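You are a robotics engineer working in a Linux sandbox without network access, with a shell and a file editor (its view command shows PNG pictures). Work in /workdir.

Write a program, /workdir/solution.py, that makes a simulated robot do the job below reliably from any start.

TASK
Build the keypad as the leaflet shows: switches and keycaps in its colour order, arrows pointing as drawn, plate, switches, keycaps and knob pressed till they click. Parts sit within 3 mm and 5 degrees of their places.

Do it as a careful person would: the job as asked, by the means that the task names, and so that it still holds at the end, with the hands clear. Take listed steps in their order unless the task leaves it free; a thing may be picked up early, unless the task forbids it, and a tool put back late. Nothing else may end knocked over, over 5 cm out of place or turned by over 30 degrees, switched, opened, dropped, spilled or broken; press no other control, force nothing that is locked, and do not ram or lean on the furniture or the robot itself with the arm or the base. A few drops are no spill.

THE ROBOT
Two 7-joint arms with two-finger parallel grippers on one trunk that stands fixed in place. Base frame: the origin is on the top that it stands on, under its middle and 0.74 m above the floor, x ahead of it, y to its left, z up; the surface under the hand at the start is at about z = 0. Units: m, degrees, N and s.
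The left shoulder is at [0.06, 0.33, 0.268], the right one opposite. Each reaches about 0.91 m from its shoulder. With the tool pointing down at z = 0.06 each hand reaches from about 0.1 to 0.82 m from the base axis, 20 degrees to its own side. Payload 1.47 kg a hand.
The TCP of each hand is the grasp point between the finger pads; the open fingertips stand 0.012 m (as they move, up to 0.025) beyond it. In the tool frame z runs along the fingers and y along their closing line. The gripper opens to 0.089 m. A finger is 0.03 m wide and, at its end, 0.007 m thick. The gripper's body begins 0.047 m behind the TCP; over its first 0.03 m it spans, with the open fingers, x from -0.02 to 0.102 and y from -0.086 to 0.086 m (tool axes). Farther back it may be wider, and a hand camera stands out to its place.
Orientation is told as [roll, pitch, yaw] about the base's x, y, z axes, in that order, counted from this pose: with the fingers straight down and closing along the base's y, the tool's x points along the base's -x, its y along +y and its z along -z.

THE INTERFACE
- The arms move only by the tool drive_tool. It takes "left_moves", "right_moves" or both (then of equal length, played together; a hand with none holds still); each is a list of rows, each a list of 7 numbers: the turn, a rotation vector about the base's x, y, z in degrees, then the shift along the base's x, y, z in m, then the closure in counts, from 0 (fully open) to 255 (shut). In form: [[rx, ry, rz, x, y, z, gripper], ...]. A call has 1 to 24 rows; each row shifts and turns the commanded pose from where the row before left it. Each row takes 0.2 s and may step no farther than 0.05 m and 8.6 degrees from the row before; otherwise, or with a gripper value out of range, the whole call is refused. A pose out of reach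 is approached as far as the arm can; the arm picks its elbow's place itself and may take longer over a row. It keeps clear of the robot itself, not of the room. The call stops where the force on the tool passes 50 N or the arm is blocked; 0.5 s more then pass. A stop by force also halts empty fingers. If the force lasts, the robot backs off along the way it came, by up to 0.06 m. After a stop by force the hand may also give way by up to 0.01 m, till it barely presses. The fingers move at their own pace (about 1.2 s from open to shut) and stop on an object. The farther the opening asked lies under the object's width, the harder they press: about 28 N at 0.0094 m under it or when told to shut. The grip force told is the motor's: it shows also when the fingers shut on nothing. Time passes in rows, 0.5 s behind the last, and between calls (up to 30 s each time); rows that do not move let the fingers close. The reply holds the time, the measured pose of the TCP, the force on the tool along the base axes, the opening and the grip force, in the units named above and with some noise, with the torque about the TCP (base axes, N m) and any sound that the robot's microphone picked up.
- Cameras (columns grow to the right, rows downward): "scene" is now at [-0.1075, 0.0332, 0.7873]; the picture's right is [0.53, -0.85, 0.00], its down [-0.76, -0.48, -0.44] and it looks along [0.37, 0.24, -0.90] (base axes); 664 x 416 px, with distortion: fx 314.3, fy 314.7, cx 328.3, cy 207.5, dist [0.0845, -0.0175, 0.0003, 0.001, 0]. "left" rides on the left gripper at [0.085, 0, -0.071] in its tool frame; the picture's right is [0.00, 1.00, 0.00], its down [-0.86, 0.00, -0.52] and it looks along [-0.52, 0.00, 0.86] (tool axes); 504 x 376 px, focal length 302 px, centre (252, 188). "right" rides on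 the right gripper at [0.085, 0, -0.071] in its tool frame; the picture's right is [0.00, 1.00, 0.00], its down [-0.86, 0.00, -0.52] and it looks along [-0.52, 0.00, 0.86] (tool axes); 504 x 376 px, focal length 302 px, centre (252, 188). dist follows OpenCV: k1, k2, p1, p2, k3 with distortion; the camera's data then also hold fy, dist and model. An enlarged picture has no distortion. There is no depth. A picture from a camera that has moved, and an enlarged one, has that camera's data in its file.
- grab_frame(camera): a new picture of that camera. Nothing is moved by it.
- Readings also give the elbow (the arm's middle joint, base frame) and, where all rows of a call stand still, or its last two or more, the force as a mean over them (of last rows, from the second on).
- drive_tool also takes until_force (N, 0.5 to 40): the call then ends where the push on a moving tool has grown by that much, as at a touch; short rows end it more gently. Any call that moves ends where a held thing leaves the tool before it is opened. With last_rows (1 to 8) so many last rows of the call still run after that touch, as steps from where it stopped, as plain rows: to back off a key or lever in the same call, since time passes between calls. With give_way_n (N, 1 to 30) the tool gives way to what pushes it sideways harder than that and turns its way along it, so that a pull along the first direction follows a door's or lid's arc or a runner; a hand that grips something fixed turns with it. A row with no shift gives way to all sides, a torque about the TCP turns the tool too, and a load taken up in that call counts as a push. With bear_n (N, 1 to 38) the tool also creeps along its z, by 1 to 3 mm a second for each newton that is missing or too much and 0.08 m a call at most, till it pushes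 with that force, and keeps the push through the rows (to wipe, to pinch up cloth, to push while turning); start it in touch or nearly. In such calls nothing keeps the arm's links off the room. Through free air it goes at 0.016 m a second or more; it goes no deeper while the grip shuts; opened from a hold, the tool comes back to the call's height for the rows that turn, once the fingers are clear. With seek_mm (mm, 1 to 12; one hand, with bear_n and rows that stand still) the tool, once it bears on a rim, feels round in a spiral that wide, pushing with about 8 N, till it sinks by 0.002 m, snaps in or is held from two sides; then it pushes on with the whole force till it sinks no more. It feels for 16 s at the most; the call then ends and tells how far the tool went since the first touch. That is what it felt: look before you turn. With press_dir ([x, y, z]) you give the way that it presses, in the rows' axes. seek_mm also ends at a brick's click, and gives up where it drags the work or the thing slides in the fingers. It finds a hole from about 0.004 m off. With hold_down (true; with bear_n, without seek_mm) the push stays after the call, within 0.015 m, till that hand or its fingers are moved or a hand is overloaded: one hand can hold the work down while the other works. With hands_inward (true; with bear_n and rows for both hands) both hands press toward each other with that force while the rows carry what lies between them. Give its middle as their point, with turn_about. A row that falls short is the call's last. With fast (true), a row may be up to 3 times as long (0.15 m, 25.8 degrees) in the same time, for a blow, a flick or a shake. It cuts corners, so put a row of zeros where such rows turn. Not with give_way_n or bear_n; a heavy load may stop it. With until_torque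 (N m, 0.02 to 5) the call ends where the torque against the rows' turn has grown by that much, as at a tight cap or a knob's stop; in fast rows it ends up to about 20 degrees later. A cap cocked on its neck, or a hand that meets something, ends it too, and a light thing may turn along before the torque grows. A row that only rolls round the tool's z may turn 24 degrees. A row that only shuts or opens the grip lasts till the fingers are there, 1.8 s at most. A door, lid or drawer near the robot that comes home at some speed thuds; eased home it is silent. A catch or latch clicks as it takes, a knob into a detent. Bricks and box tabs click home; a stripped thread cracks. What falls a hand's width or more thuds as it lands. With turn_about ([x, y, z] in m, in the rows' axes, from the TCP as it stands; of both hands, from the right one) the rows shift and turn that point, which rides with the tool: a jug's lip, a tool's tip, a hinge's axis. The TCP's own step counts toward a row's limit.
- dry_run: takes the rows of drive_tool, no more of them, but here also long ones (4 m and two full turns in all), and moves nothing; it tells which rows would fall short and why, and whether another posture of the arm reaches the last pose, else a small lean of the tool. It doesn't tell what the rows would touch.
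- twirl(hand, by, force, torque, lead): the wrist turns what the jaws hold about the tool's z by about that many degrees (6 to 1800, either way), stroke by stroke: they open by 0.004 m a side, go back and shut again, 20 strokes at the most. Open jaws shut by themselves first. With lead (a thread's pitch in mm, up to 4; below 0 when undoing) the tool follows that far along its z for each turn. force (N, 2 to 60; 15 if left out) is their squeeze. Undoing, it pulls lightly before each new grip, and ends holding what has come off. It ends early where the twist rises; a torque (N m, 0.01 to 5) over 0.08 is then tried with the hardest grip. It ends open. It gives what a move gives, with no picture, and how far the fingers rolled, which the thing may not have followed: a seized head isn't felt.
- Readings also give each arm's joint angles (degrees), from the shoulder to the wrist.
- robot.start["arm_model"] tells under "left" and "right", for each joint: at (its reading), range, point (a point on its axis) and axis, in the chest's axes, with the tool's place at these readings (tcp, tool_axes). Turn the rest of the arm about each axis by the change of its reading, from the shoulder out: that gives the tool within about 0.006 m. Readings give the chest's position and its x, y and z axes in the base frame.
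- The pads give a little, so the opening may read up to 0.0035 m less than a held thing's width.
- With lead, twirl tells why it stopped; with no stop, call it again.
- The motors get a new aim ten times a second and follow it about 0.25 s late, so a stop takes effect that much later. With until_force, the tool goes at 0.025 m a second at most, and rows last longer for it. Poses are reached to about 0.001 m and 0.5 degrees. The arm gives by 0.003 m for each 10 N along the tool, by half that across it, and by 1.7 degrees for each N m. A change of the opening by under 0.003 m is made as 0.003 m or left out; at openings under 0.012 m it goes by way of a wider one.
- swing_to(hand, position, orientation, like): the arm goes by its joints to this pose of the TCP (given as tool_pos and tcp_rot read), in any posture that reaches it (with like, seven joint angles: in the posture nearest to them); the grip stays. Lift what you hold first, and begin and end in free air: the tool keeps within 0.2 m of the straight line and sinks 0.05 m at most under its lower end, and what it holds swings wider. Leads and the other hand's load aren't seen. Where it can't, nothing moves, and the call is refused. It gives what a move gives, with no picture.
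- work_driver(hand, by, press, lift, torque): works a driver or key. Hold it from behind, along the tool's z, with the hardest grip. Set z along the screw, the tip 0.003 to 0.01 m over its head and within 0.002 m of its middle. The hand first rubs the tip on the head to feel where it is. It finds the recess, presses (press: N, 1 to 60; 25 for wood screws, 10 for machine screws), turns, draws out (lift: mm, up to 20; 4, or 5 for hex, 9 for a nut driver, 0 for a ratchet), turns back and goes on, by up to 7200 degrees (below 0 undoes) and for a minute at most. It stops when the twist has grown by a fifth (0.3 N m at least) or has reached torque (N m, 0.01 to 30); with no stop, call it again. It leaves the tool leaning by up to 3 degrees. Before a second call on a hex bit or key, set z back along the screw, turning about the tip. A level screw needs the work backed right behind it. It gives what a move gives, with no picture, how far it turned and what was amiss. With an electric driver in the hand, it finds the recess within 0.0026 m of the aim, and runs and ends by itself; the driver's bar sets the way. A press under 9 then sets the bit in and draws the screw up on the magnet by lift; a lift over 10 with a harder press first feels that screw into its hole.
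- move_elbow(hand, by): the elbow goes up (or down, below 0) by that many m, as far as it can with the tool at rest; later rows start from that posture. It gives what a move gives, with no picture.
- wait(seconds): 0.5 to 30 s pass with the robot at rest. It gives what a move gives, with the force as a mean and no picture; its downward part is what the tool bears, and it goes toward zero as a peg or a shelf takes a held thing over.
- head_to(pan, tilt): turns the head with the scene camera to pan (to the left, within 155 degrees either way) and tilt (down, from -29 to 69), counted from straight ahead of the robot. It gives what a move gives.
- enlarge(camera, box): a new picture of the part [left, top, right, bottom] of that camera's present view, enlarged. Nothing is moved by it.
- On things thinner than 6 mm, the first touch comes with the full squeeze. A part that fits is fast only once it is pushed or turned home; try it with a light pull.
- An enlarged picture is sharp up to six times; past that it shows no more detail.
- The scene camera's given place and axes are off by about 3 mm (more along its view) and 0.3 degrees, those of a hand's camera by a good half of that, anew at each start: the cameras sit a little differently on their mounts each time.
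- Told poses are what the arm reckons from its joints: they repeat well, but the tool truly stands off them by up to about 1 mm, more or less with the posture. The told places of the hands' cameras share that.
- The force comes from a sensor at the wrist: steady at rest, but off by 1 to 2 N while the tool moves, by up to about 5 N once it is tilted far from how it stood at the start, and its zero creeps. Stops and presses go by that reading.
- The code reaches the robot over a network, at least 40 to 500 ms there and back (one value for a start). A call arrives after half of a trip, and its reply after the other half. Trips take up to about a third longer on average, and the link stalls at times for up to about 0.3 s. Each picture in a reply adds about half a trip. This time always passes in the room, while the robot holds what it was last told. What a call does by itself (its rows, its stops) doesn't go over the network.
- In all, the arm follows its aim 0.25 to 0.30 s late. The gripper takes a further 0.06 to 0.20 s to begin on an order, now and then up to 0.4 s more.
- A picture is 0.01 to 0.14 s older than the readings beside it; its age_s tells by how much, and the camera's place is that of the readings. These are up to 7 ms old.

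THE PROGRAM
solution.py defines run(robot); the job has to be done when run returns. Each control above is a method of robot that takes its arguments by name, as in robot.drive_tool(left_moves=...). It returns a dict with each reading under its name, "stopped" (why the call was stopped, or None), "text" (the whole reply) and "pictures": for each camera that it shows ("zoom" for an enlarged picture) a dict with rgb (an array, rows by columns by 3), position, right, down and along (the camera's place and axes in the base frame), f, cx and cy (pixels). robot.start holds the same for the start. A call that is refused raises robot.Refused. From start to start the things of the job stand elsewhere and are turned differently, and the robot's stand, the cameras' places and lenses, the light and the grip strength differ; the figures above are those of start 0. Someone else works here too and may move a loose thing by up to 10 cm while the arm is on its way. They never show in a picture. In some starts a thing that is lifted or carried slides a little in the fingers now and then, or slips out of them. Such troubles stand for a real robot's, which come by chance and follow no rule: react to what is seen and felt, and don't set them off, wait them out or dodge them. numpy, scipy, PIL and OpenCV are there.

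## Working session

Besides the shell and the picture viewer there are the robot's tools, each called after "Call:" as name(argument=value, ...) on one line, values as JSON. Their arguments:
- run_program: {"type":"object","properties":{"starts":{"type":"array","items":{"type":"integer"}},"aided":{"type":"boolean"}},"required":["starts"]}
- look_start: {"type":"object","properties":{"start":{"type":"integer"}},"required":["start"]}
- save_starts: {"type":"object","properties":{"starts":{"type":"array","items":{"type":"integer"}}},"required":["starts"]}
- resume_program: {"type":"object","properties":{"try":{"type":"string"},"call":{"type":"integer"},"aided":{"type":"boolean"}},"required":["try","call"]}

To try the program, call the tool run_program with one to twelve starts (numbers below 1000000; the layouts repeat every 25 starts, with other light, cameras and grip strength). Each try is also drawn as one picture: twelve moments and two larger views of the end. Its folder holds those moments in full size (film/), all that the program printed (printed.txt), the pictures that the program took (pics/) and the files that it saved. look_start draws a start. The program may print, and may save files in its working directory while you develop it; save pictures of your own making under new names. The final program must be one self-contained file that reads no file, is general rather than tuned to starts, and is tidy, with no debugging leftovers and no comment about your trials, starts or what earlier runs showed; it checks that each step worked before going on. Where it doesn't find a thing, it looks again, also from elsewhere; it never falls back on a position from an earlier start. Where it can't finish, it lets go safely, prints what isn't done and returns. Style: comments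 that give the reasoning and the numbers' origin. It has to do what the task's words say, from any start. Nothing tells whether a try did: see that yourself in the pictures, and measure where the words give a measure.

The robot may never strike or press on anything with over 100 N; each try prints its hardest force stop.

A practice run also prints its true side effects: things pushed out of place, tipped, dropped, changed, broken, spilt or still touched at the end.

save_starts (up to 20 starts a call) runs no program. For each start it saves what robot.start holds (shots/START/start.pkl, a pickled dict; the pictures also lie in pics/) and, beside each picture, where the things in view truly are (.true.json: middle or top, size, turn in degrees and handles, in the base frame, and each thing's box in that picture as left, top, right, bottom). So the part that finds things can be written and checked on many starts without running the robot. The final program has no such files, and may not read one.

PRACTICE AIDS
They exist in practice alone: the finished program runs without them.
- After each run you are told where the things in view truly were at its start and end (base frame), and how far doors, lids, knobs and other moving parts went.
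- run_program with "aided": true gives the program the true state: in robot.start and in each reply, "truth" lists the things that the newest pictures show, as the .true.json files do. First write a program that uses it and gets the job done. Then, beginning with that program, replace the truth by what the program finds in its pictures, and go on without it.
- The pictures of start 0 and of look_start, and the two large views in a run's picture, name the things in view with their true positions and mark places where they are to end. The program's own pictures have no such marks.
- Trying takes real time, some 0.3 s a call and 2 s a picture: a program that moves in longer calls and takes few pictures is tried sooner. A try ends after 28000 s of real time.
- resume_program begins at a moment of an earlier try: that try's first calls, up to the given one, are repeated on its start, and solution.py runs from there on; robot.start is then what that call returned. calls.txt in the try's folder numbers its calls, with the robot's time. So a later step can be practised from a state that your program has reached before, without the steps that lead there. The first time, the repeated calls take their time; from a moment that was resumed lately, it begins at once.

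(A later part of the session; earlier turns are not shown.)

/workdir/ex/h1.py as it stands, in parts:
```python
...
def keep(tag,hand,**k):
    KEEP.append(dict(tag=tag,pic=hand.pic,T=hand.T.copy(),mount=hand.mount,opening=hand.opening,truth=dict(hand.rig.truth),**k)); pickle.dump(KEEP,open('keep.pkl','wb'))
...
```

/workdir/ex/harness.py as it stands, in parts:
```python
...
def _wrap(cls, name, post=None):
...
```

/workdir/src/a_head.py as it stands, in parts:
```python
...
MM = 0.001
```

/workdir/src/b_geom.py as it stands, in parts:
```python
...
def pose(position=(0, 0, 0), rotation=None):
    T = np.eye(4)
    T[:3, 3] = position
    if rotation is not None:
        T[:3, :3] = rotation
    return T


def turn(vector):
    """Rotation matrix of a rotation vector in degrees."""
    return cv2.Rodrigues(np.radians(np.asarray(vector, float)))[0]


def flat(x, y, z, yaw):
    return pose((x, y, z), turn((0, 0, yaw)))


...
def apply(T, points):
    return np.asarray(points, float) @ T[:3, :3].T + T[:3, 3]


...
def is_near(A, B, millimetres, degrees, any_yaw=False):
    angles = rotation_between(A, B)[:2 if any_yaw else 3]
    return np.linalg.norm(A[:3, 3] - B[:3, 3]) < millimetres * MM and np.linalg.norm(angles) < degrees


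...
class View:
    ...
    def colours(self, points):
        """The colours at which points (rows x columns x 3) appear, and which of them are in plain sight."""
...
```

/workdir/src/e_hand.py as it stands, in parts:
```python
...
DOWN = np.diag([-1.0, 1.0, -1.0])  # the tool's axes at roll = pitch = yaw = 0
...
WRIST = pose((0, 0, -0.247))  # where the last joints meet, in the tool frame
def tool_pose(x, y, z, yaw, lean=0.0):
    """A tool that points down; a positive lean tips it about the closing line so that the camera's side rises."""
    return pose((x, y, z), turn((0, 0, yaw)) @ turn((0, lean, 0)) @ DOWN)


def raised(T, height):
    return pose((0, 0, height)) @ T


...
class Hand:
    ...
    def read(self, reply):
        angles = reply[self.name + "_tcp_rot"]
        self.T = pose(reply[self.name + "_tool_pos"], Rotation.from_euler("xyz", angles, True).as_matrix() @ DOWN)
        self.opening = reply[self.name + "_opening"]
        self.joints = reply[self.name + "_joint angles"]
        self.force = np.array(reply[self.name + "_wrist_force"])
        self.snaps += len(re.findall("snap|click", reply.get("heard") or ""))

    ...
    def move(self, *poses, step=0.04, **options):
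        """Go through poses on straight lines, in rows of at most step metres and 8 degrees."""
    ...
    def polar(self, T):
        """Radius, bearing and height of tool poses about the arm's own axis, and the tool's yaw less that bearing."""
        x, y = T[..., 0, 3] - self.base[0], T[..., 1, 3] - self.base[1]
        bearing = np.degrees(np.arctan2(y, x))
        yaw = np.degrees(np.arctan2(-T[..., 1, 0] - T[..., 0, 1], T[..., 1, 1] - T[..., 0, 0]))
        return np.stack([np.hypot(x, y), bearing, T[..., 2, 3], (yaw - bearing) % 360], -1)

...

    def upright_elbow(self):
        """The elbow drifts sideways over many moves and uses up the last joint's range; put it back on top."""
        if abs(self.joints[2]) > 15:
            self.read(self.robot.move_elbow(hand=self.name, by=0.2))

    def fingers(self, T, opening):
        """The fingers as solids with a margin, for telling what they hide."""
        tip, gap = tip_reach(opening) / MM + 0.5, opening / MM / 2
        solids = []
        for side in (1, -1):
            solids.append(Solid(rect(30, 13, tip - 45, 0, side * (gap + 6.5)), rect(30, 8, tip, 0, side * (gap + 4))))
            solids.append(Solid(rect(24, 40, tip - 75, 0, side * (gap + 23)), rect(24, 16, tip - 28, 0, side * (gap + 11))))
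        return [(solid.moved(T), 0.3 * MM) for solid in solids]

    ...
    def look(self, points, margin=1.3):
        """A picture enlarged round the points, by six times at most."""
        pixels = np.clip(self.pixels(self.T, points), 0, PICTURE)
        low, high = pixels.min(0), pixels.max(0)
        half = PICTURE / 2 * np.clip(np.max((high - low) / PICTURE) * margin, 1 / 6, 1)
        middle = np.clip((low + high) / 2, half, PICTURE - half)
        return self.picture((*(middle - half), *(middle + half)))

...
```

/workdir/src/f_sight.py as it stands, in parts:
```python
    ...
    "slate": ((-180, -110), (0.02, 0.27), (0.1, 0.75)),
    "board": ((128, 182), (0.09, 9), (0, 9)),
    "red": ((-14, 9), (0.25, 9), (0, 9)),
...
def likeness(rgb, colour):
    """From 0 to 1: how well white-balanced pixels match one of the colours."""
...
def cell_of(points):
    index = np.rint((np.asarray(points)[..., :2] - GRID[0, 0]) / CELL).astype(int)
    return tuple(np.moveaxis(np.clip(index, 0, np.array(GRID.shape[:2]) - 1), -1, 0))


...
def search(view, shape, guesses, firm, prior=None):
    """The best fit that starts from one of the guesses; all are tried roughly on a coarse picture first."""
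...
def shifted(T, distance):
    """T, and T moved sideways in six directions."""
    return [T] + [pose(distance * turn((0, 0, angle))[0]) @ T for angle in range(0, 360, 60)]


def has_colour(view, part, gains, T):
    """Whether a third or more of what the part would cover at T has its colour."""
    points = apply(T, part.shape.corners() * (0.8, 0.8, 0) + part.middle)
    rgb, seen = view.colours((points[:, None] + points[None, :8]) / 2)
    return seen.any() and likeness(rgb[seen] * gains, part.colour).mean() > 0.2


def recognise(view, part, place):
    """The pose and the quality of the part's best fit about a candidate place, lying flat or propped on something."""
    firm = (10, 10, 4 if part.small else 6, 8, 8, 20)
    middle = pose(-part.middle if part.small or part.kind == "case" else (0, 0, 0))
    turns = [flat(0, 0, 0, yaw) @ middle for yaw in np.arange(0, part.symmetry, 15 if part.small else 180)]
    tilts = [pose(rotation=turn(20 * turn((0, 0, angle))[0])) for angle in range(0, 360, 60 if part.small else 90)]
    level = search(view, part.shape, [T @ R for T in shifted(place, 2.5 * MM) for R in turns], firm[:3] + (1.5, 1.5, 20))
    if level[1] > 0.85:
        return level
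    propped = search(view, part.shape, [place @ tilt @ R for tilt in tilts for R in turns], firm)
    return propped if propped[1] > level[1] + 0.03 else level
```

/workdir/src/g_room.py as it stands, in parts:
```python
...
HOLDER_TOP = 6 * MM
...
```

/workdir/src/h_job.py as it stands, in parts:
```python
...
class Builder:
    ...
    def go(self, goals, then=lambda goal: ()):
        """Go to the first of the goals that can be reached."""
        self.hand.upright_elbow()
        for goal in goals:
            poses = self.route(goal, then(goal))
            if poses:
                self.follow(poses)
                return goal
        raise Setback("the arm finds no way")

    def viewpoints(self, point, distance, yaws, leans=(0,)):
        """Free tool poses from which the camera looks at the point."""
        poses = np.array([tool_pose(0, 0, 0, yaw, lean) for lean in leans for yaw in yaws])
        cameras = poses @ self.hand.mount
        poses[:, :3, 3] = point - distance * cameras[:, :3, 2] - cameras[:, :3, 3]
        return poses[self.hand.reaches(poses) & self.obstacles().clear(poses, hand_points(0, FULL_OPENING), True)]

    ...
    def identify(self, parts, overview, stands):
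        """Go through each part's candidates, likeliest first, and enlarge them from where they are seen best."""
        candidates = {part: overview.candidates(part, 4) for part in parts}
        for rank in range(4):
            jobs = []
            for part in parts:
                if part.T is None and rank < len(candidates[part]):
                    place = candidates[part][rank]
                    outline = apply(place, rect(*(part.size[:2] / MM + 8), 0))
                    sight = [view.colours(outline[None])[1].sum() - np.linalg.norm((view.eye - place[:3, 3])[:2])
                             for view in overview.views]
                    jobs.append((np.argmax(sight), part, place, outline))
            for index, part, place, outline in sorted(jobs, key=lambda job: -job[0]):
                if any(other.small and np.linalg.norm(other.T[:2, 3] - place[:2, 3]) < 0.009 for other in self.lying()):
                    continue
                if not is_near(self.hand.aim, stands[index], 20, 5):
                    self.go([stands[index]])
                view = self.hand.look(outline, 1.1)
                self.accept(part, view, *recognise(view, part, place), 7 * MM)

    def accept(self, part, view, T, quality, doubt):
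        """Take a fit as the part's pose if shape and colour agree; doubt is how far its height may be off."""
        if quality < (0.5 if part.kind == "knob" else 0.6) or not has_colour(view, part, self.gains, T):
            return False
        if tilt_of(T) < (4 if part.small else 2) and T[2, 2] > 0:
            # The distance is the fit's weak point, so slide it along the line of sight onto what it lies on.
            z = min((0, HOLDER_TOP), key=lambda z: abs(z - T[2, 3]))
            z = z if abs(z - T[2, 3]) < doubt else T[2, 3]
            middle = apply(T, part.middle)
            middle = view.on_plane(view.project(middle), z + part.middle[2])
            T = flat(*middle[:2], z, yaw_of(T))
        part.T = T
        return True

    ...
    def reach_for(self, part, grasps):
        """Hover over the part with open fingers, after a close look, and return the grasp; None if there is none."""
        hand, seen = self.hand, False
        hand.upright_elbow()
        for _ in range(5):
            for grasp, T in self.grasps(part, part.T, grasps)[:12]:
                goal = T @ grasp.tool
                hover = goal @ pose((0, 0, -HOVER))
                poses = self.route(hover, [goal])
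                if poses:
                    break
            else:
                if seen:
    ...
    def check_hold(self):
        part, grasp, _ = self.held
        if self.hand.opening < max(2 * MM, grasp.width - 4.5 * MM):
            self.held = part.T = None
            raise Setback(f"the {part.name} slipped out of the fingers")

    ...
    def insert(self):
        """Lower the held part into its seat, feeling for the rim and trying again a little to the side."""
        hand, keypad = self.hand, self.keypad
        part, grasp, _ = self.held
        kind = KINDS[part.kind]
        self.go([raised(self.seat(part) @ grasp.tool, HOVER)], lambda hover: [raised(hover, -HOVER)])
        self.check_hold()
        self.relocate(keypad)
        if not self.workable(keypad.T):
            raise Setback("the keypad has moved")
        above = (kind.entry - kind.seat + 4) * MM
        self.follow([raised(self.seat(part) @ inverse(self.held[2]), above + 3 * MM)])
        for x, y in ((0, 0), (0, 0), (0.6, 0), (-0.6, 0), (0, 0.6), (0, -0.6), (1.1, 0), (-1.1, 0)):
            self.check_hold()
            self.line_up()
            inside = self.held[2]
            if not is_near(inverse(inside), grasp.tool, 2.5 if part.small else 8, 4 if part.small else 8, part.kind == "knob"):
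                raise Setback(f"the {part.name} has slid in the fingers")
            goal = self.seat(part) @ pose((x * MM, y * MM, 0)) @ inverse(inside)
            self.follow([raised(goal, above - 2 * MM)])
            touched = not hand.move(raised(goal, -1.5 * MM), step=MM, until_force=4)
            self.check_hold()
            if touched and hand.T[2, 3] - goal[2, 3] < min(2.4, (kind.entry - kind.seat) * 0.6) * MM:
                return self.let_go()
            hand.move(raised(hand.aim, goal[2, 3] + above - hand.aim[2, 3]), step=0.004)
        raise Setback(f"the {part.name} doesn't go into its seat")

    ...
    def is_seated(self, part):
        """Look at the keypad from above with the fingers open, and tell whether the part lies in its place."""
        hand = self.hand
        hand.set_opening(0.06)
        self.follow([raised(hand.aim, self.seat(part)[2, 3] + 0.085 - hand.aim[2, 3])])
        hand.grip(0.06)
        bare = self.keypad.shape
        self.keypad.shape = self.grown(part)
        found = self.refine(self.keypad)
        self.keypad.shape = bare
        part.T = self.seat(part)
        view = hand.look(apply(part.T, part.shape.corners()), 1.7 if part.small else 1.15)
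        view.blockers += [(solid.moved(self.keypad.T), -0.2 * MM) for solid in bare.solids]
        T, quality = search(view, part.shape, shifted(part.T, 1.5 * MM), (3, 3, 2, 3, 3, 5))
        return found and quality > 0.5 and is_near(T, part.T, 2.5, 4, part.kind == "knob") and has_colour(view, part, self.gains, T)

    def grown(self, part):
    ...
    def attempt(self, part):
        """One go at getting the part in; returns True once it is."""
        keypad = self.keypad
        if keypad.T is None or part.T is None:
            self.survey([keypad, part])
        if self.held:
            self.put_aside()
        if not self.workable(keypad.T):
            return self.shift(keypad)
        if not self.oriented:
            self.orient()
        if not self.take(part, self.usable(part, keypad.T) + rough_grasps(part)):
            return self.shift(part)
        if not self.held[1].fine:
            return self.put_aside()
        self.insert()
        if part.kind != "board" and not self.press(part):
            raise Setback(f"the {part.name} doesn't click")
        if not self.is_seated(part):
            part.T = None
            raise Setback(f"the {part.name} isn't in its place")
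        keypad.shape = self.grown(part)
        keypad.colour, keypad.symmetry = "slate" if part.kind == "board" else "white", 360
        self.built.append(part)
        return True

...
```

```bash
    if isinstance(x, (list, tuple)): return f'[{len(x)}]'
    if isinstance(x, (View, Overview)) or callable(x): return ''
    if isinstance(x, float): return f'{x:.3f}'
    return str(x)[:40]
class _Robot:
    def __init__(s, r): s._r = r; s.start = r.start; s.Refused = r.Refused
    def __getattr__(s, name):
        def call(**k):
            try: r = getattr(s._r, name)(**k)
            except s._r.Refused as e: P('REFUSED', name, str(e)[:150]); raise
            _S['n'] += 1; _S['t'] = r.get('t', _S['t']); _S['pics'] += len(r.get('pictures') or {})
            for t in r.get('truth', []): _S['truth'][t['name']] = t
            if r.get('heard'): P('HEARD', r['heard'], r.get('left_wrist_force'))
            if r.get('stopped'): P('stopped:', r['stopped'][:70], r.get('left_tool_pos'), r.get('left_wrist_force'))
            for key in r:
                if 'short' in key or 'out of reach' in key: P(name, key[:40], str(r[key])[:110])
            if name == 'move_elbow': P('elbow', r['left_joint angles'], r['left_tool_pos'])
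            return r
        return call
def _wrap(cls, name, post=None):
    f = getattr(cls, name)
    def g(self, *a, **k):
        P(name, *map(_d, a)); _S['depth'] += 1
        try:
            r = f(self, *a, **k)
            if post or r is not None: P('->', _d(r), post(self, *a) if post else '')
            return r
        except Setback as e:
            if not getattr(e, 'told', 0): P('SETBACK', e); e.told = 1
            raise
        finally: _S['depth'] -= 1
    setattr(cls, name, g)
for _n in 'survey take put_aside shift insert press is_seated attempt reach_for'.split(): _wrap(Builder, _n)
_wrap(Builder, 'orient', lambda s: desc(s.keypad.T))
_accept = Builder.accept
def _acc(self, part, view, T, q, doubt):
    r = _accept(self, part, view, T, q, doubt)
    P('see', part.name, desc(T), f'q={q:.2f}', 'OK' if r else 'NO', desc(part.T) if r else '')
    _KEEP.append(dict(tag='see', name=part.name, view=_v(view), T=T, q=q, ok=r, n=_S['n'], built=len(self.built))); return r
Builder.accept = _acc
def _v(view): return dict(rgb=view.rgb, f=view.f, cx=view.centre[0] + .5, cy=view.centre[1] + .5, T=view.T, blockers=[(s.low, s.high, m) for s, m in view.blockers])
_search = search
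def search(view, shape, guesses, firm, prior=None):
    r = _search(view, shape, guesses, firm, prior); _S['last'] = (view, *r); return r
_lih = Builder.look_in_hand
def _lh(self, view):
    r = _lih(self, view); part, grasp, inside = self.held; e = row_between(grasp.tool, inverse(inside))
    P('in hand', part.name, f"q={_S['last'][2]:.2f}", 'tool-nominal deg', np.round(e[:3], 1), 'mm', np.round(e[3:] / MM, 2), f'op={self.hand.opening/MM:.1f}')
    _KEEP.append(dict(tag='held', name=part.name, view=_v(view), T=_S['last'][1], q=_S['last'][2], n=_S['n'], tool=self.hand.T, built=len(self.built), keypad=self.keypad.T)); return r
Builder.look_in_hand = _lh
_lu = Builder.line_up
def _lu2(self):
    a = self.keypad.T; _lu(self); e = row_between(np.eye(4), inverse(a) @ self.keypad.T); P('keypad moved', np.round(e[3:5] / MM, 2), round(e[2], 2))
Builder.line_up = _lu2
_ch = Builder.check_hold
def _ch2(self):
    part, g, inside = self.held
    if self.keypad.T is not None and part is not self.keypad:
        e = inverse(self.seat(part)) @ self.hand.T @ inside
        if np.linalg.norm(e[:3, 3]) < .03: P('part in seat frame', desc(e), np.round(self.hand.force, 1))
    _ch(self)
Builder.check_hold = _ch2
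_is = Builder.is_seated
def _is2(self, part):
    r = _is(self, part); v, T, q = _S['last']; P('seated', desc(inverse(self.seat(part)) @ T), f'q={q:.2f}')
    _KEEP.append(dict(tag='seated', name=part.name, view=_v(v), T=T, q=q, n=_S['n'], keypad=self.keypad.T, built=len(self.built))); return r
Builder.is_seated = _is2
_run = run
def run(robot):
    t0 = time.time()
    try: _run(_Robot(robot))
    except Exception: P(traceback.format_exc()); raise
    finally:
        P('END real', round(time.time() - t0), 'pics', _S['pics']); pickle.dump(_KEEP, open('keep.pkl', 'wb'))
E
cat > mk.sh <<'E'
#!/bin/bash
cd /workdir
if [ "$1" = final ]; then cat src/[a-y]*.py > solution.py; else cat src/[a-y]*.py ex/harness.py $1 > solution.py; fi
python3 -m py_compile solution.py && wc -l solution.py
E
chmod +x mk.sh; ./mk.sh; python3 -m pyflakes solution.py 2>&1 | head
```

```text
1424 solution.py
python3.13: No module named pyflakes
```

Call:
run_program(starts=[8])

```text
start 8: the program ran to its end; ended at 1501 s after 938 calls; force stops 0; side effects: none; picture: runs/023_start8/film.png
truly, at the start (base frame, m): keypad case middle [0.359, 0.181, 0.01], turned -159.0 degrees; keypad board middle [0.238, 0.153, 0.01], turned -67.0 degrees; switch plate middle [0.328, 0.018, 0.017], turned -87.0 degrees; red key switch middle [0.185, -0.02, 0.008], turned 98.0 degrees; green keycap middle [0.122, 0.256, 0.006], turned -96.0 degrees; orange keycap middle [0.412, 0.304, 0.01], turned 21.0 degrees; purple keycap middle [0.2, 0.241, 0.006], turned -95.0 degrees; teal keycap middle [0.404, 0.375, 0.012], turned -106.0 degrees; volume knob middle [0.172, 0.06, 0.008], turned -92.0 degrees; leaflet middle [0.567, 0.134, 0.133], turned -90.0 degrees; plate holder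 middle [0.328, 0.018, 0.007], turned -87.0 degrees; switch holder middle [0.301, 0.375, 0.003], turned -93.0 degrees; phone case pack middle [0.798, -0.034, 0.248], turned -90.0 degrees; scrap tray middle [0.36, -0.19, 0.013], turned -90.0 degrees; earphone pack middle [0.787, -0.187, 0.248], turned -90.0 degrees; holder pack middle [0.8, -0.034, 0.488], turned -90.0 degrees
truly, at the end (base frame, m): keypad case middle [0.359, 0.181, 0.01], turned -159.0 degrees; keypad board middle [0.359, 0.181, 0.022], turned -159.0 degrees; switch plate middle [0.328, 0.018, 0.017], turned -87.0 degrees; red key switch middle [0.185, -0.02, 0.008], turned 98.0 degrees; blue key switch middle [0.337, 0.437, 0.014], turned -159.0 degrees; brown key switch middle [0.28, 0.385, 0.014], turned 89.0 degrees; yellow key switch middle [0.185, 0.428, 0.01], turned -94.0 degrees; green keycap middle [0.122, 0.256, 0.006], turned -96.0 degrees; orange keycap middle [0.412, 0.304, 0.01], turned 21.0 degrees; purple keycap middle [0.2, 0.241, 0.006], turned -95.0 degrees; teal keycap middle [0.404, 0.375, 0.012], turned -106.0 degrees; volume knob middle [0.172, 0.06, 0.008], turned -92.0 degrees; clear dome middle [0.395, -0.503, 0.026], turned -90.0 degrees; camera parts holder middle [0.33, -0.545, 0.003], turned -90.0 degrees; plate holder middle [0.328, 0.018, 0.007], turned -87.0 degrees; leaflet middle [0.599, -0.4, 0.133], turned -90.0 degrees
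Stopped because the case is nowhere to be seen. Not built in: board, plate, red switch, blue switch, brown switch, yellow switch, green keycap, orange keycap, purple keycap, teal keycap, knob
```

```bash
cd /workdir
head -90 runs/023_start8/log.txt | cut -c1-170; tail -1 runs/023_start8/log.txt
```

```text
[   4      9] attempt board
[   4      9]   survey [2]
[   6     11]     move_elbow left hand out of reach, approached as fa row 1
[   6     11]     elbow [-58.5, -17.8, 34.0, 124.4, 10.4, 70.9, 150.7] [0.4375, 0.4681, 0.2731]
[  12     18]     move_elbow left hand out of reach, approached as fa row 1
[  12     18]     elbow [3.7, -42.0, 16.6, 143.4, -18.7, 86.3, 108.2] [0.3102, 0.334, 0.2964]
[  19     30]     move_elbow left hand out of reach, approached as fa row 1
[  19     30]     elbow [-3.7, -42.9, -14.8, 144.3, 19.9, 85.9, -106.8] [0.3094, 0.3142, 0.2962]
[  24     33]     see board (237.9,153.5,-0.4 y-67.5 t0.2) q=0.91 OK (238.0,153.4,0.0 y-67.5 t0.0)
[  25     33]     see plate (326.9,17.7,13.8 y-87.9 t0.4) q=0.99 NO 
[  26     33]     see red switch (184.1,-18.1,0.7 y7.6 t0.6) q=0.87 OK (183.9,-18.2,0.0 y7.6 t0.0)
[  27     33]     see knob (171.0,61.0,-1.7 y-2.2 t0.4) q=0.79 OK (171.5,60.9,0.0 y-2.2 t0.0)
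[  28     41]     move_elbow left hand out of reach, approached as fa row 1
[  28     41]     elbow [24.2, -39.7, 7.8, 147.1, 36.7, 60.4, -74.1] [0.2992, 0.0647, 0.2961]
[  31     44]     see case (358.1,180.8,0.1 y20.4 t0.5) q=0.94 OK (358.1,180.7,0.0 y20.4 t0.0)
[  32     44]     see green keycap (121.8,257.6,0.5 y-96.1 t0.6) q=0.85 OK (121.6,257.6,0.0 y-96.1 t0.0)
[  33     44]     see orange keycap (409.7,303.0,5.9 y18.8 t22.4) q=0.92 OK (409.7,303.0,5.9 y18.8 t22.4)
[  34     44]     see purple keycap (199.9,241.5,0.0 y-95.6 t0.4) q=0.87 OK (199.9,241.5,0.0 y-95.6 t0.0)
[  35     50]     move_elbow left hand out of reach, approached as fa row 1
[  35     50]     elbow [-12.2, -41.4, -8.8, 143.9, 23.6, 87.9, -111.3] [0.31, 0.3148, 0.2962]
[  39     59]     see blue switch (338.0,437.0,7.0 y20.4 t0.4) q=0.93 OK (338.1,437.2,6.0 y20.4 t0.0)
[  40     59]     see brown switch (282.5,384.8,29.6 y-1.2 t5.6) q=0.82 OK (282.5,384.8,29.6 y-1.2 t5.6)
[  41     59]     see yellow switch (190.8,428.0,5.1 y-4.2 t29.1) q=0.92 OK (190.8,428.0,5.1 y-4.2 t29.1)
[  42     59]     see teal keycap (405.1,374.8,5.8 y-105.9 t0.9) q=0.93 OK (405.0,374.7,6.0 y-105.9 t0.0)
[  43     64]     move_elbow left hand out of reach, approached as fa row 1
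[  43     64]     elbow [7.9, -41.2, 13.4, 143.2, -20.6, 87.3, 110.3] [0.3099, 0.3351, 0.2966]
[  47     72]     see plate (329.3,-42.3,15.3 y-87.9 t0.6) q=0.33 NO 
[  48     72]     see plate (325.4,69.1,13.4 y92.0 t2.1) q=0.58 NO 
[  49     72]     see plate (367.5,-11.5,12.8 y-163.4 t2.2) q=0.15 NO 
[  49     72]   orient
[  51     76]     move_elbow left hand out of reach, approached as fa row 1
[  51     76]     elbow [50.0, -40.8, -12.6, 148.7, 19.7, 52.7, -60.4] [0.2992, 0.064, 0.296]
[  54     79]     see case (358.8,180.5,0.3 y20.5 t0.4) q=0.90 OK (358.7,180.7,0.0 y20.5 t0.0)
[  60     88]     see case (359.6,181.1,-0.1 y20.5 t0.4) q=0.91 OK (359.5,181.1,0.0 y20.5 t0.0)
[  61     88]     -> None (359.5,181.1,0.0 y-159.5 t0.0)
[  61     88]   take board [434]
[  61     88]     reach_for board [434]
[  62     90]       move_elbow left hand out of reach, approached as fa row 1
[  62     90]       elbow [6.5, -19.5, 17.7, 157.5, 9.2, 41.4, 126.5] [0.3501, 0.2047, 0.1084]
[  66     98]       see board (237.5,152.8,-1.0 y-67.4 t0.2) q=0.90 OK (237.8,152.0,0.0 y-67.4 t0.0)
[  68    100]       -> G(fine=True askew=0 c=0.0 (32.0,0.0,29.8 y0.0 t0.0)) 
[  71    107]     -> True 
[  71    107]   insert
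[  74    111]     see case (359.6,181.2,0.2 y-159.5 t0.8) q=0.94 OK (359.7,181.2,0.0 y-159.5 t0.0)
[  75    113]     part in seat frame (-0.0,0.3,10.1 y-0.2 t0.2) [ 0.   0.  -0.1]
[  76    113]     in hand board q=0.85 tool-nominal deg [-0.4  0.1  0.3] mm [1.05 0.21 0.78] op=8.9
[  76    113]     keypad moved [0.57 0.13] 0.02
[  78    117]     part in seat frame (-0.0,-0.3,-0.5 y0.0 t0.2) [-0.9  0.6  3.6]
[  79    118]     part in seat frame (0.3,-0.5,6.0 y0.1 t0.2) [ 0.2  0.2 -0.3]
[  80    118]     in hand board q=0.86 tool-nominal deg [-0.1 -0.1  0.4] mm [0.93 0.16 0.69] op=8.9
[  80    118]     keypad moved [0.03 0.02] -0.06
[  82    122]     part in seat frame (0.2,-0.2,-0.4 y0.1 t0.1) [-0.4  0.5  3. ]
[  83    124]     part in seat frame (0.2,-0.4,6.2 y0.1 t0.1) [-0.1 -0.1 -0.4]
[  84    124]     in hand board q=0.85 tool-nominal deg [ 0.  -0.2  0.4] mm [1.08 0.13 0.79] op=8.9
[  84    124]     keypad moved [-0.11  0.05] -0.02
[  86    128]     stopped: stopped in row 7 (left hand): the force on the tool changed by as much [0.3281, 0.1691, 0.042] [0.2, 0.1, 0.4]
[  86    128]     part in seat frame (0.2,-0.2,-0.3 y0.0 t0.2) [0.2 0.1 0.4]
[  87    130]   is_seated board
[  90    133]     see case (359.7,181.1,-0.3 y-159.5 t0.5) q=0.88 NO 
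[  91    133]     -> False 
[  91    133]   seated (-0.3,-0.3,-0.0 y0.0 t1.5) q=0.79
[  91    133]   SETBACK the board isn't in its place
[  91    133] attempt board
[  91    133]   survey [2]
[  93    136]     move_elbow left hand out of reach, approached as fa row 1
[  93    136]     elbow [55.0, -19.0, -25.6, 158.7, -13.0, 39.2, -118.4] [0.3273, 0.169, 0.0962]
[  99    147]     move_elbow left hand out of reach, approached as fa row 1
[  99    147]     elbow [3.7, -41.9, 16.2, 143.3, -19.2, 86.3, 107.7] [0.3111, 0.3362, 0.2973]
[ 105    159]     move_elbow left hand out of reach, approached as fa row 1
[ 105    159]     elbow [-2.9, -43.2, -15.3, 144.4, 19.7, 85.7, -106.5] [0.3094, 0.3138, 0.2969]
[ 109    162]     see case (-14.5,16.7,6.1 y103.0 t12.3) q=0.29 NO 
[ 110    162]     see plate (327.1,17.6,13.9 y-87.9 t0.5) q=0.99 OK (327.1,17.6,13.9 y-87.9 t0.0)
[ 111    162]     see red switch (184.8,-18.0,2.2 y7.6 t0.3) q=0.87 OK (184.2,-18.3,0.0 y7.6 t0.0)
[ 112    168]     move_elbow left hand out of reach, approached as fa row 1
[ 112    168]     elbow [24.8, -39.6, 7.6, 146.9, 36.2, 60.2, -73.7] [0.2992, 0.0637, 0.2969]
[ 115    172]     see board (356.2,180.3,11.3 y-159.6 t0.7) q=0.88 OK (356.9,178.8,6.0 y-159.6 t0.0)
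[ 116    172]     see green keycap (121.8,257.8,0.3 y-96.1 t0.5) q=0.85 OK (121.7,257.8,0.0 y-96.1 t0.0)
[ 117    172]     see orange keycap (409.7,303.0,5.7 y18.8 t22.5) q=0.92 OK (409.7,303.0,5.7 y18.8 t22.5)
[ 118    172]     see purple keycap (199.9,241.6,0.0 y-95.6 t0.4) q=0.87 OK (199.9,241.7,0.0 y-95.6 t0.0)
[ 119    172]     see knob (170.1,61.3,-0.3 y10.6 t2.0) q=0.81 OK (170.2,61.3,0.0 y10.6 t0.0)
[ 120    177]     move_elbow left hand out of reach, approached as fa row 1
[ 120    177]     elbow [-12.0, -41.4, -8.9, 143.7, 23.5, 88.1, -111.1] [0.3096, 0.3143, 0.2968]
[ 124    186]     see blue switch (338.2,437.0,7.9 y20.4 t0.2) q=0.91 OK (338.3,437.3,6.0 y20.4 t0.0)
[ 125    186]     see brown switch (282.6,384.9,27.1 y-1.0 t3.8) q=0.86 OK (283.0,384.8,27.1 y-1.0 t0.0)
[ 126    186]     see yellow switch (190.6,428.2,4.6 y-4.1 t29.0) q=0.90 OK (190.6,428.2,4.6 y-4.1 t29.0)
[ 127    186]     see teal keycap (405.1,374.9,5.9 y-105.9 t0.9) q=0.93 OK (405.0,374.9,6.0 y-105.9 t0.0)
[ 128    192]     move_elbow left hand out of reach, approached as fa row 1
[ 128    192]     elbow [11.1, -41.1, 10.6, 143.3, -22.1, 87.9, 111.6] [0.3102, 0.3374, 0.2972]
[ 132    199]     see case (-5.5,-35.4,1.3 y88.8 t1.3) q=0.20 NO 
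[ 133    202]     move_elbow left hand out of reach, approached as fa row 1
[ 938   1501] END real 1068 pics 348
```

```bash
cd /workdir && python3 - <<'E'
s=open('src/f_sight.py').read()
i=s.index('def has_colour')
s=s[:i]+'''def has_colour(view, part, gains, T):
    """Whether a good share of what a small part would cover at T has its colour."""
    across = np.linspace(-0.4, 0.4, 7) * part.size[0]
    rgb, seen = view.colours(apply(T, np.stack(np.meshgrid(across, across, 0.6 * part.size[2]), -1)[:, :, 0]))
    return seen.any() and likeness(rgb[seen] * gains, part.colour).mean() > 0.25


def recognise(view, part, place):
    """The pose and the quality of the part's best fit with its middle near place, lying flat or propped on something."""
    turns = [flat(0, 0, 0, yaw) @ pose(-part.middle) for yaw in np.arange(0, part.symmetry, 15 if part.small else 180)]
    tilts = [pose(rotation=turn(20 * turn((0, 0, angle))[0])) for angle in range(0, 360, 60 if part.small else 90)]
    guesses = [T @ R for T in shifted(place, 2.5 * MM) for R in turns]
    level = search(view, part.shape, guesses, (10, 10, 1 if part.small else 6, 1.5, 1.5, 20))
    if level[1] > 0.85:
        return level
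    guesses = [place @ tilt @ R for tilt in tilts + [np.eye(4)] for R in turns]
    propped = search(view, part.shape, guesses, (10, 10, 2.5 if part.small else 6, 8, 8, 20))
    return propped if propped[1] > level[1] + 0.03 else level
'''
s=s.replace('''    "board": ((128''','''    "slate or board": ((128, 250), (0.02, 0.4), (0.1, 0.8)),
    "board": ((128''')
open('src/f_sight.py','w').write(s)

s=open('src/e_hand.py').read()
i=s.index('    def upright_elbow'); j=s.index('    def fingers')
s=s[:i]+'''    def upright_elbow(self):
        """The elbow drifts sideways over many moves and uses up the last joint's range; put it back on top."""
        _, bearing, _, twist = self.polar(self.T @ WRIST)
        like = [-bearing, self.joints[1], 0, self.joints[3], 0, self.joints[5], twist - 180]
        angles = Rotation.from_matrix(self.T[:3, :3] @ DOWN).as_euler("xyz", True)
        try:
            self.read(self.robot.swing_to(hand=self.name, position=self.T[:3, 3].tolist(), orientation=angles.tolist(),
                                          like=[float(angle) for angle in like]))
        except self.robot.Refused:
            return
        self.aim = self.T

'''+s[j:]
open('src/e_hand.py','w').write(s)

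s=open('src/h_job.py').read()
s=s.replace('''        self.hand.upright_elbow()
        for goal in goals:''','''        for goal in goals:''').replace('''        hand.upright_elbow()
        for _ in range(5):''','''        for _ in range(5):''')
s=s.replace('''    def viewpoints(self''','''    def straighten_arm(self):
        """Reset the arm's posture in free air if it has drifted far."""
        hand = self.hand
        if abs(hand.joints[2]) > 45 and not self.held:
            _, bearing, _, twist = hand.polar(hand.aim)
            self.go([flat(*hand.base, 0.17, bearing) @ tool_pose(0.25, 0, 0, np.clip(twist, 60, 300))])
            hand.upright_elbow()

    def viewpoints(self''')
s=s.replace('''                view = self.hand.look(outline, 1.1)
                self.accept(part, view, *recognise(view, part, place), 7 * MM)
''','''                view = self.hand.look(outline, 1.1)
                ground = HOLDER_TOP * (self.fixed[cell_of(place[:3, 3])] > 0)
                place[2, 3] = ground + part.middle[2]
                self.accept(part, view, *recognise(view, part, place), 3 * MM)
''')
s=s.replace('''        if quality < (0.5 if part.kind == "knob" else 0.6) or not has_colour(view, part, self.gains, T):
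            return False
''','''        if quality < (0.5 if part.kind == "knob" else 0.62) or (part.small and not has_colour(view, part, self.gains, T)):
            return False
''')
s=s.replace('''            touched = not hand.move(raised(goal, -1.5 * MM), step=MM, until_force=4)
            self.check_hold()
            if touched and hand.T''','''            hand.move(raised(goal, -3 * MM), step=MM, until_force=4)
            self.check_hold()
            if hand.T''')
s=s.replace('''        return found and quality > 0.5 and is_near(T, part.T, 2.5, 4, part.kind == "knob") and has_colour(view, part, self.gains, T)
''','''        return found and quality > 0.5 and is_near(T, part.T, 2.5, 4, part.kind == "knob")
''')
s=s.replace('''"slate" if part.kind == "board" else "white"''','''"slate or board" if part.kind == "board" else "white"''')
s=s.replace('''        if keypad.T is None or part.T is None:
            self.survey''','''        self.straighten_arm()
        if keypad.T is None or part.T is None:
            self.survey''')
open('src/h_job.py','w').write(s)
s=open('ex/harness.py').read()
s=s.replace("_wrap(Builder, 'orient'","_wrap(Hand, 'upright_elbow', lambda s: s.joints)\n_wrap(Builder, 'straighten_arm', lambda s: s.hand.joints)\n_wrap(Builder, 'orient'")
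s+='''ATTEMPTS = 5
'''
open('ex/harness.py','w').write(s)
E
./mk.sh
```

```text
1444 solution.py
```

Call:
run_program(starts=[8])

```text
start 8: the program ran to its end; ended at 187 s after 88 calls; force stops 0; side effects: wkp plate is still touched; picture: runs/024_start8/film.png
truly, at the start (base frame, m): keypad case middle [0.359, 0.181, 0.01], turned -159.0 degrees; keypad board middle [0.238, 0.153, 0.01], turned -67.0 degrees; switch plate middle [0.328, 0.018, 0.017], turned -87.0 degrees; red key switch middle [0.185, -0.02, 0.008], turned 98.0 degrees; green keycap middle [0.122, 0.256, 0.006], turned -96.0 degrees; orange keycap middle [0.412, 0.304, 0.01], turned 21.0 degrees; purple keycap middle [0.2, 0.241, 0.006], turned -95.0 degrees; teal keycap middle [0.404, 0.375, 0.012], turned -106.0 degrees; volume knob middle [0.172, 0.06, 0.008], turned -92.0 degrees; leaflet middle [0.567, 0.134, 0.133], turned -90.0 degrees; plate holder middle [0.328, 0.018, 0.007], turned -87.0 degrees; switch holder middle [0.301, 0.375, 0.003], turned -93.0 degrees; phone case pack middle [0.798, -0.034, 0.248], turned -90.0 degrees; scrap tray middle [0.36, -0.19, 0.013], turned -90.0 degrees; earphone pack middle [0.787, -0.187, 0.248], turned -90.0 degrees; holder pack middle [0.8, -0.034, 0.488], turned -90.0 degrees
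truly, at the end (base frame, m): keypad case middle [0.359, 0.181, 0.01], turned -159.0 degrees; keypad board middle [0.359, 0.181, 0.022], turned -159.0 degrees; switch plate middle [0.36, 0.181, 0.182], turned -159.0 degrees; red key switch middle [0.185, -0.02, 0.008], turned 98.0 degrees; blue key switch middle [0.337, 0.437, 0.014], turned -159.0 degrees; brown key switch middle [0.28, 0.385, 0.014], turned 89.0 degrees; green keycap middle [0.122, 0.256, 0.006], turned -96.0 degrees; orange keycap middle [0.412, 0.304, 0.01], turned 21.0 degrees; purple keycap middle [0.2, 0.241, 0.006], turned -95.0 degrees; teal keycap middle [0.404, 0.375, 0.012], turned -106.0 degrees; volume knob middle [0.172, 0.06, 0.008], turned -92.0 degrees; leaflet middle [0.567, 0.134, 0.133], turned -90.0 degrees; plate holder middle [0.328, 0.018, 0.007], turned -87.0 degrees; switch holder middle [0.301, 0.375, 0.003], turned -93.0 degrees; clear dome middle [0.395, -0.503, 0.026], turned -90.0 degrees; camera parts holder middle [0.33, -0.545, 0.003], turned -90.0 degrees
Stopped because the arm finds no way. Not built in: plate, red switch, blue switch, brown switch, yellow switch, green keycap, orange keycap, purple keycap, teal keycap, knob
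```

```bash
cd /workdir && sed -n '18,90p' runs/024_start8/log.txt | cut -c1-170
```

```text
[  38     53]   orient
[  42     62]     see case (359.0,180.6,0.4 y20.5 t0.3) q=0.90 OK (358.9,180.8,0.0 y20.5 t0.0)
[  48     71]     see case (359.5,180.6,0.1 y20.5 t0.3) q=0.93 OK (359.5,180.5,0.0 y20.5 t0.0)
[  49     71]     -> None (359.5,180.5,0.0 y-159.5 t0.0)
[  49     71]   take board [434]
[  49     71]     reach_for board [434]
[  53     80]       see board (237.5,152.7,-1.0 y-67.4 t0.2) q=0.91 OK (237.8,151.9,0.0 y-67.4 t0.0)
[  55     82]       -> G(fine=True askew=0 c=0.0 (32.0,0.0,29.8 y0.0 t0.0)) 
[  58     89]     -> True 
[  58     89]   insert
[  61     93]     see case (359.7,181.3,-0.0 y-159.5 t0.9) q=0.95 OK (359.5,181.2,0.0 y-159.5 t0.0)
[  62     95]     part in seat frame (-0.0,-0.4,9.8 y0.2 t0.3) [ 0.  -0.3 -0.1]
[  63     95]     in hand board q=0.84 tool-nominal deg [ 0.7  0.1 -0.1] mm [ 0.52 -0.08  0.56] op=8.9
[  63     95]     keypad moved [0.33 0.25] -0.06
[  65     99]     stopped: stopped in row 9 (left hand): the force on the tool changed by as much [0.3292, 0.1692, 0.0418] [-0.4, -0.4, 0.3]
[  65     99]     part in seat frame (-0.2,0.5,-0.4 y0.0 t0.2) [-0.4 -0.4  0.3]
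[  66    101]   is_seated board
[  69    104]     see case (359.8,181.3,-0.2 y-159.5 t0.8) q=0.89 OK (359.6,181.1,0.0 y-159.5 t0.0)
[  70    104]     -> True 
[  70    104]   seated (-0.1,-0.2,0.4 y0.8 t1.0) q=0.88
[  70    104]   -> True 
[  70    104] attempt plate
[  70    104]   straighten_arm
[  70    104]     -> None [56.1, -19.7, -27.4, 159.2, -13.5, 38.6, -119.0]
[  70    104]   take plate [132]
[  70    104]     reach_for plate [132]
[  74    110]       see plate (327.4,17.2,13.7 y-87.8 t0.2) q=0.95 OK (327.4,17.2,13.7 y-87.8 t0.0)
[  76    112]       -> G(fine=True askew=0 c=0.0 (0.0,0.0,21.1 y0.0 t0.0)) 
[  79    120]     -> True 
[  79    120]   insert
[  82    124]     see case (359.3,181.4,3.1 y-159.1 t4.0) q=0.84 OK (359.3,181.4,3.1 y-159.1 t4.0)
[  82    124]     SETBACK the keypad has moved
[  83    125] attempt plate
[  83    125]   straighten_arm
[  83    125]     -> None [51.5, -14.7, -26.2, 154.3, -9.8, 39.6, -125.5]
[  83    125]   put_aside
[  84    125]     in hand plate q=0.90 tool-nominal deg [0.8 0.1 0.2] mm [ 0.   -0.18 -0.37] op=50.2
[  84    125]     SETBACK the arm finds no way
[  84    125] attempt plate
[  84    125]   straighten_arm
[  84    125]     -> None [51.5, -14.7, -26.2, 154.3, -9.8, 39.6, -125.5]
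[  84    125]   put_aside
[  85    125]     in hand plate q=0.90 tool-nominal deg [0.9 0.  0.2] mm [-0.   -0.18 -0.37] op=50.2
[  85    125]     SETBACK the arm finds no way
[  85    125] attempt plate
[  85    125]   straighten_arm
[  85    125]     -> None [51.5, -14.7, -26.2, 154.3, -9.8, 39.6, -125.5]
[  85    125]   put_aside
[  86    125]     in hand plate q=0.90 tool-nominal deg [0.9 0.1 0.2] mm [-0.01 -0.17 -0.38] op=50.2
[  86    125]     SETBACK the arm finds no way
[  86    125] attempt plate
[  86    125]   straighten_arm
[  86    125]     -> None [51.5, -14.7, -26.2, 154.3, -9.8, 39.6, -125.5]
[  86    125]   put_aside
[  87    125]     in hand plate q=0.90 tool-nominal deg [0.9 0.  0.2] mm [-0.01 -0.18 -0.38] op=50.2
[  87    125]     SETBACK the arm finds no way
[  88    187] END real 226 pics 34
```

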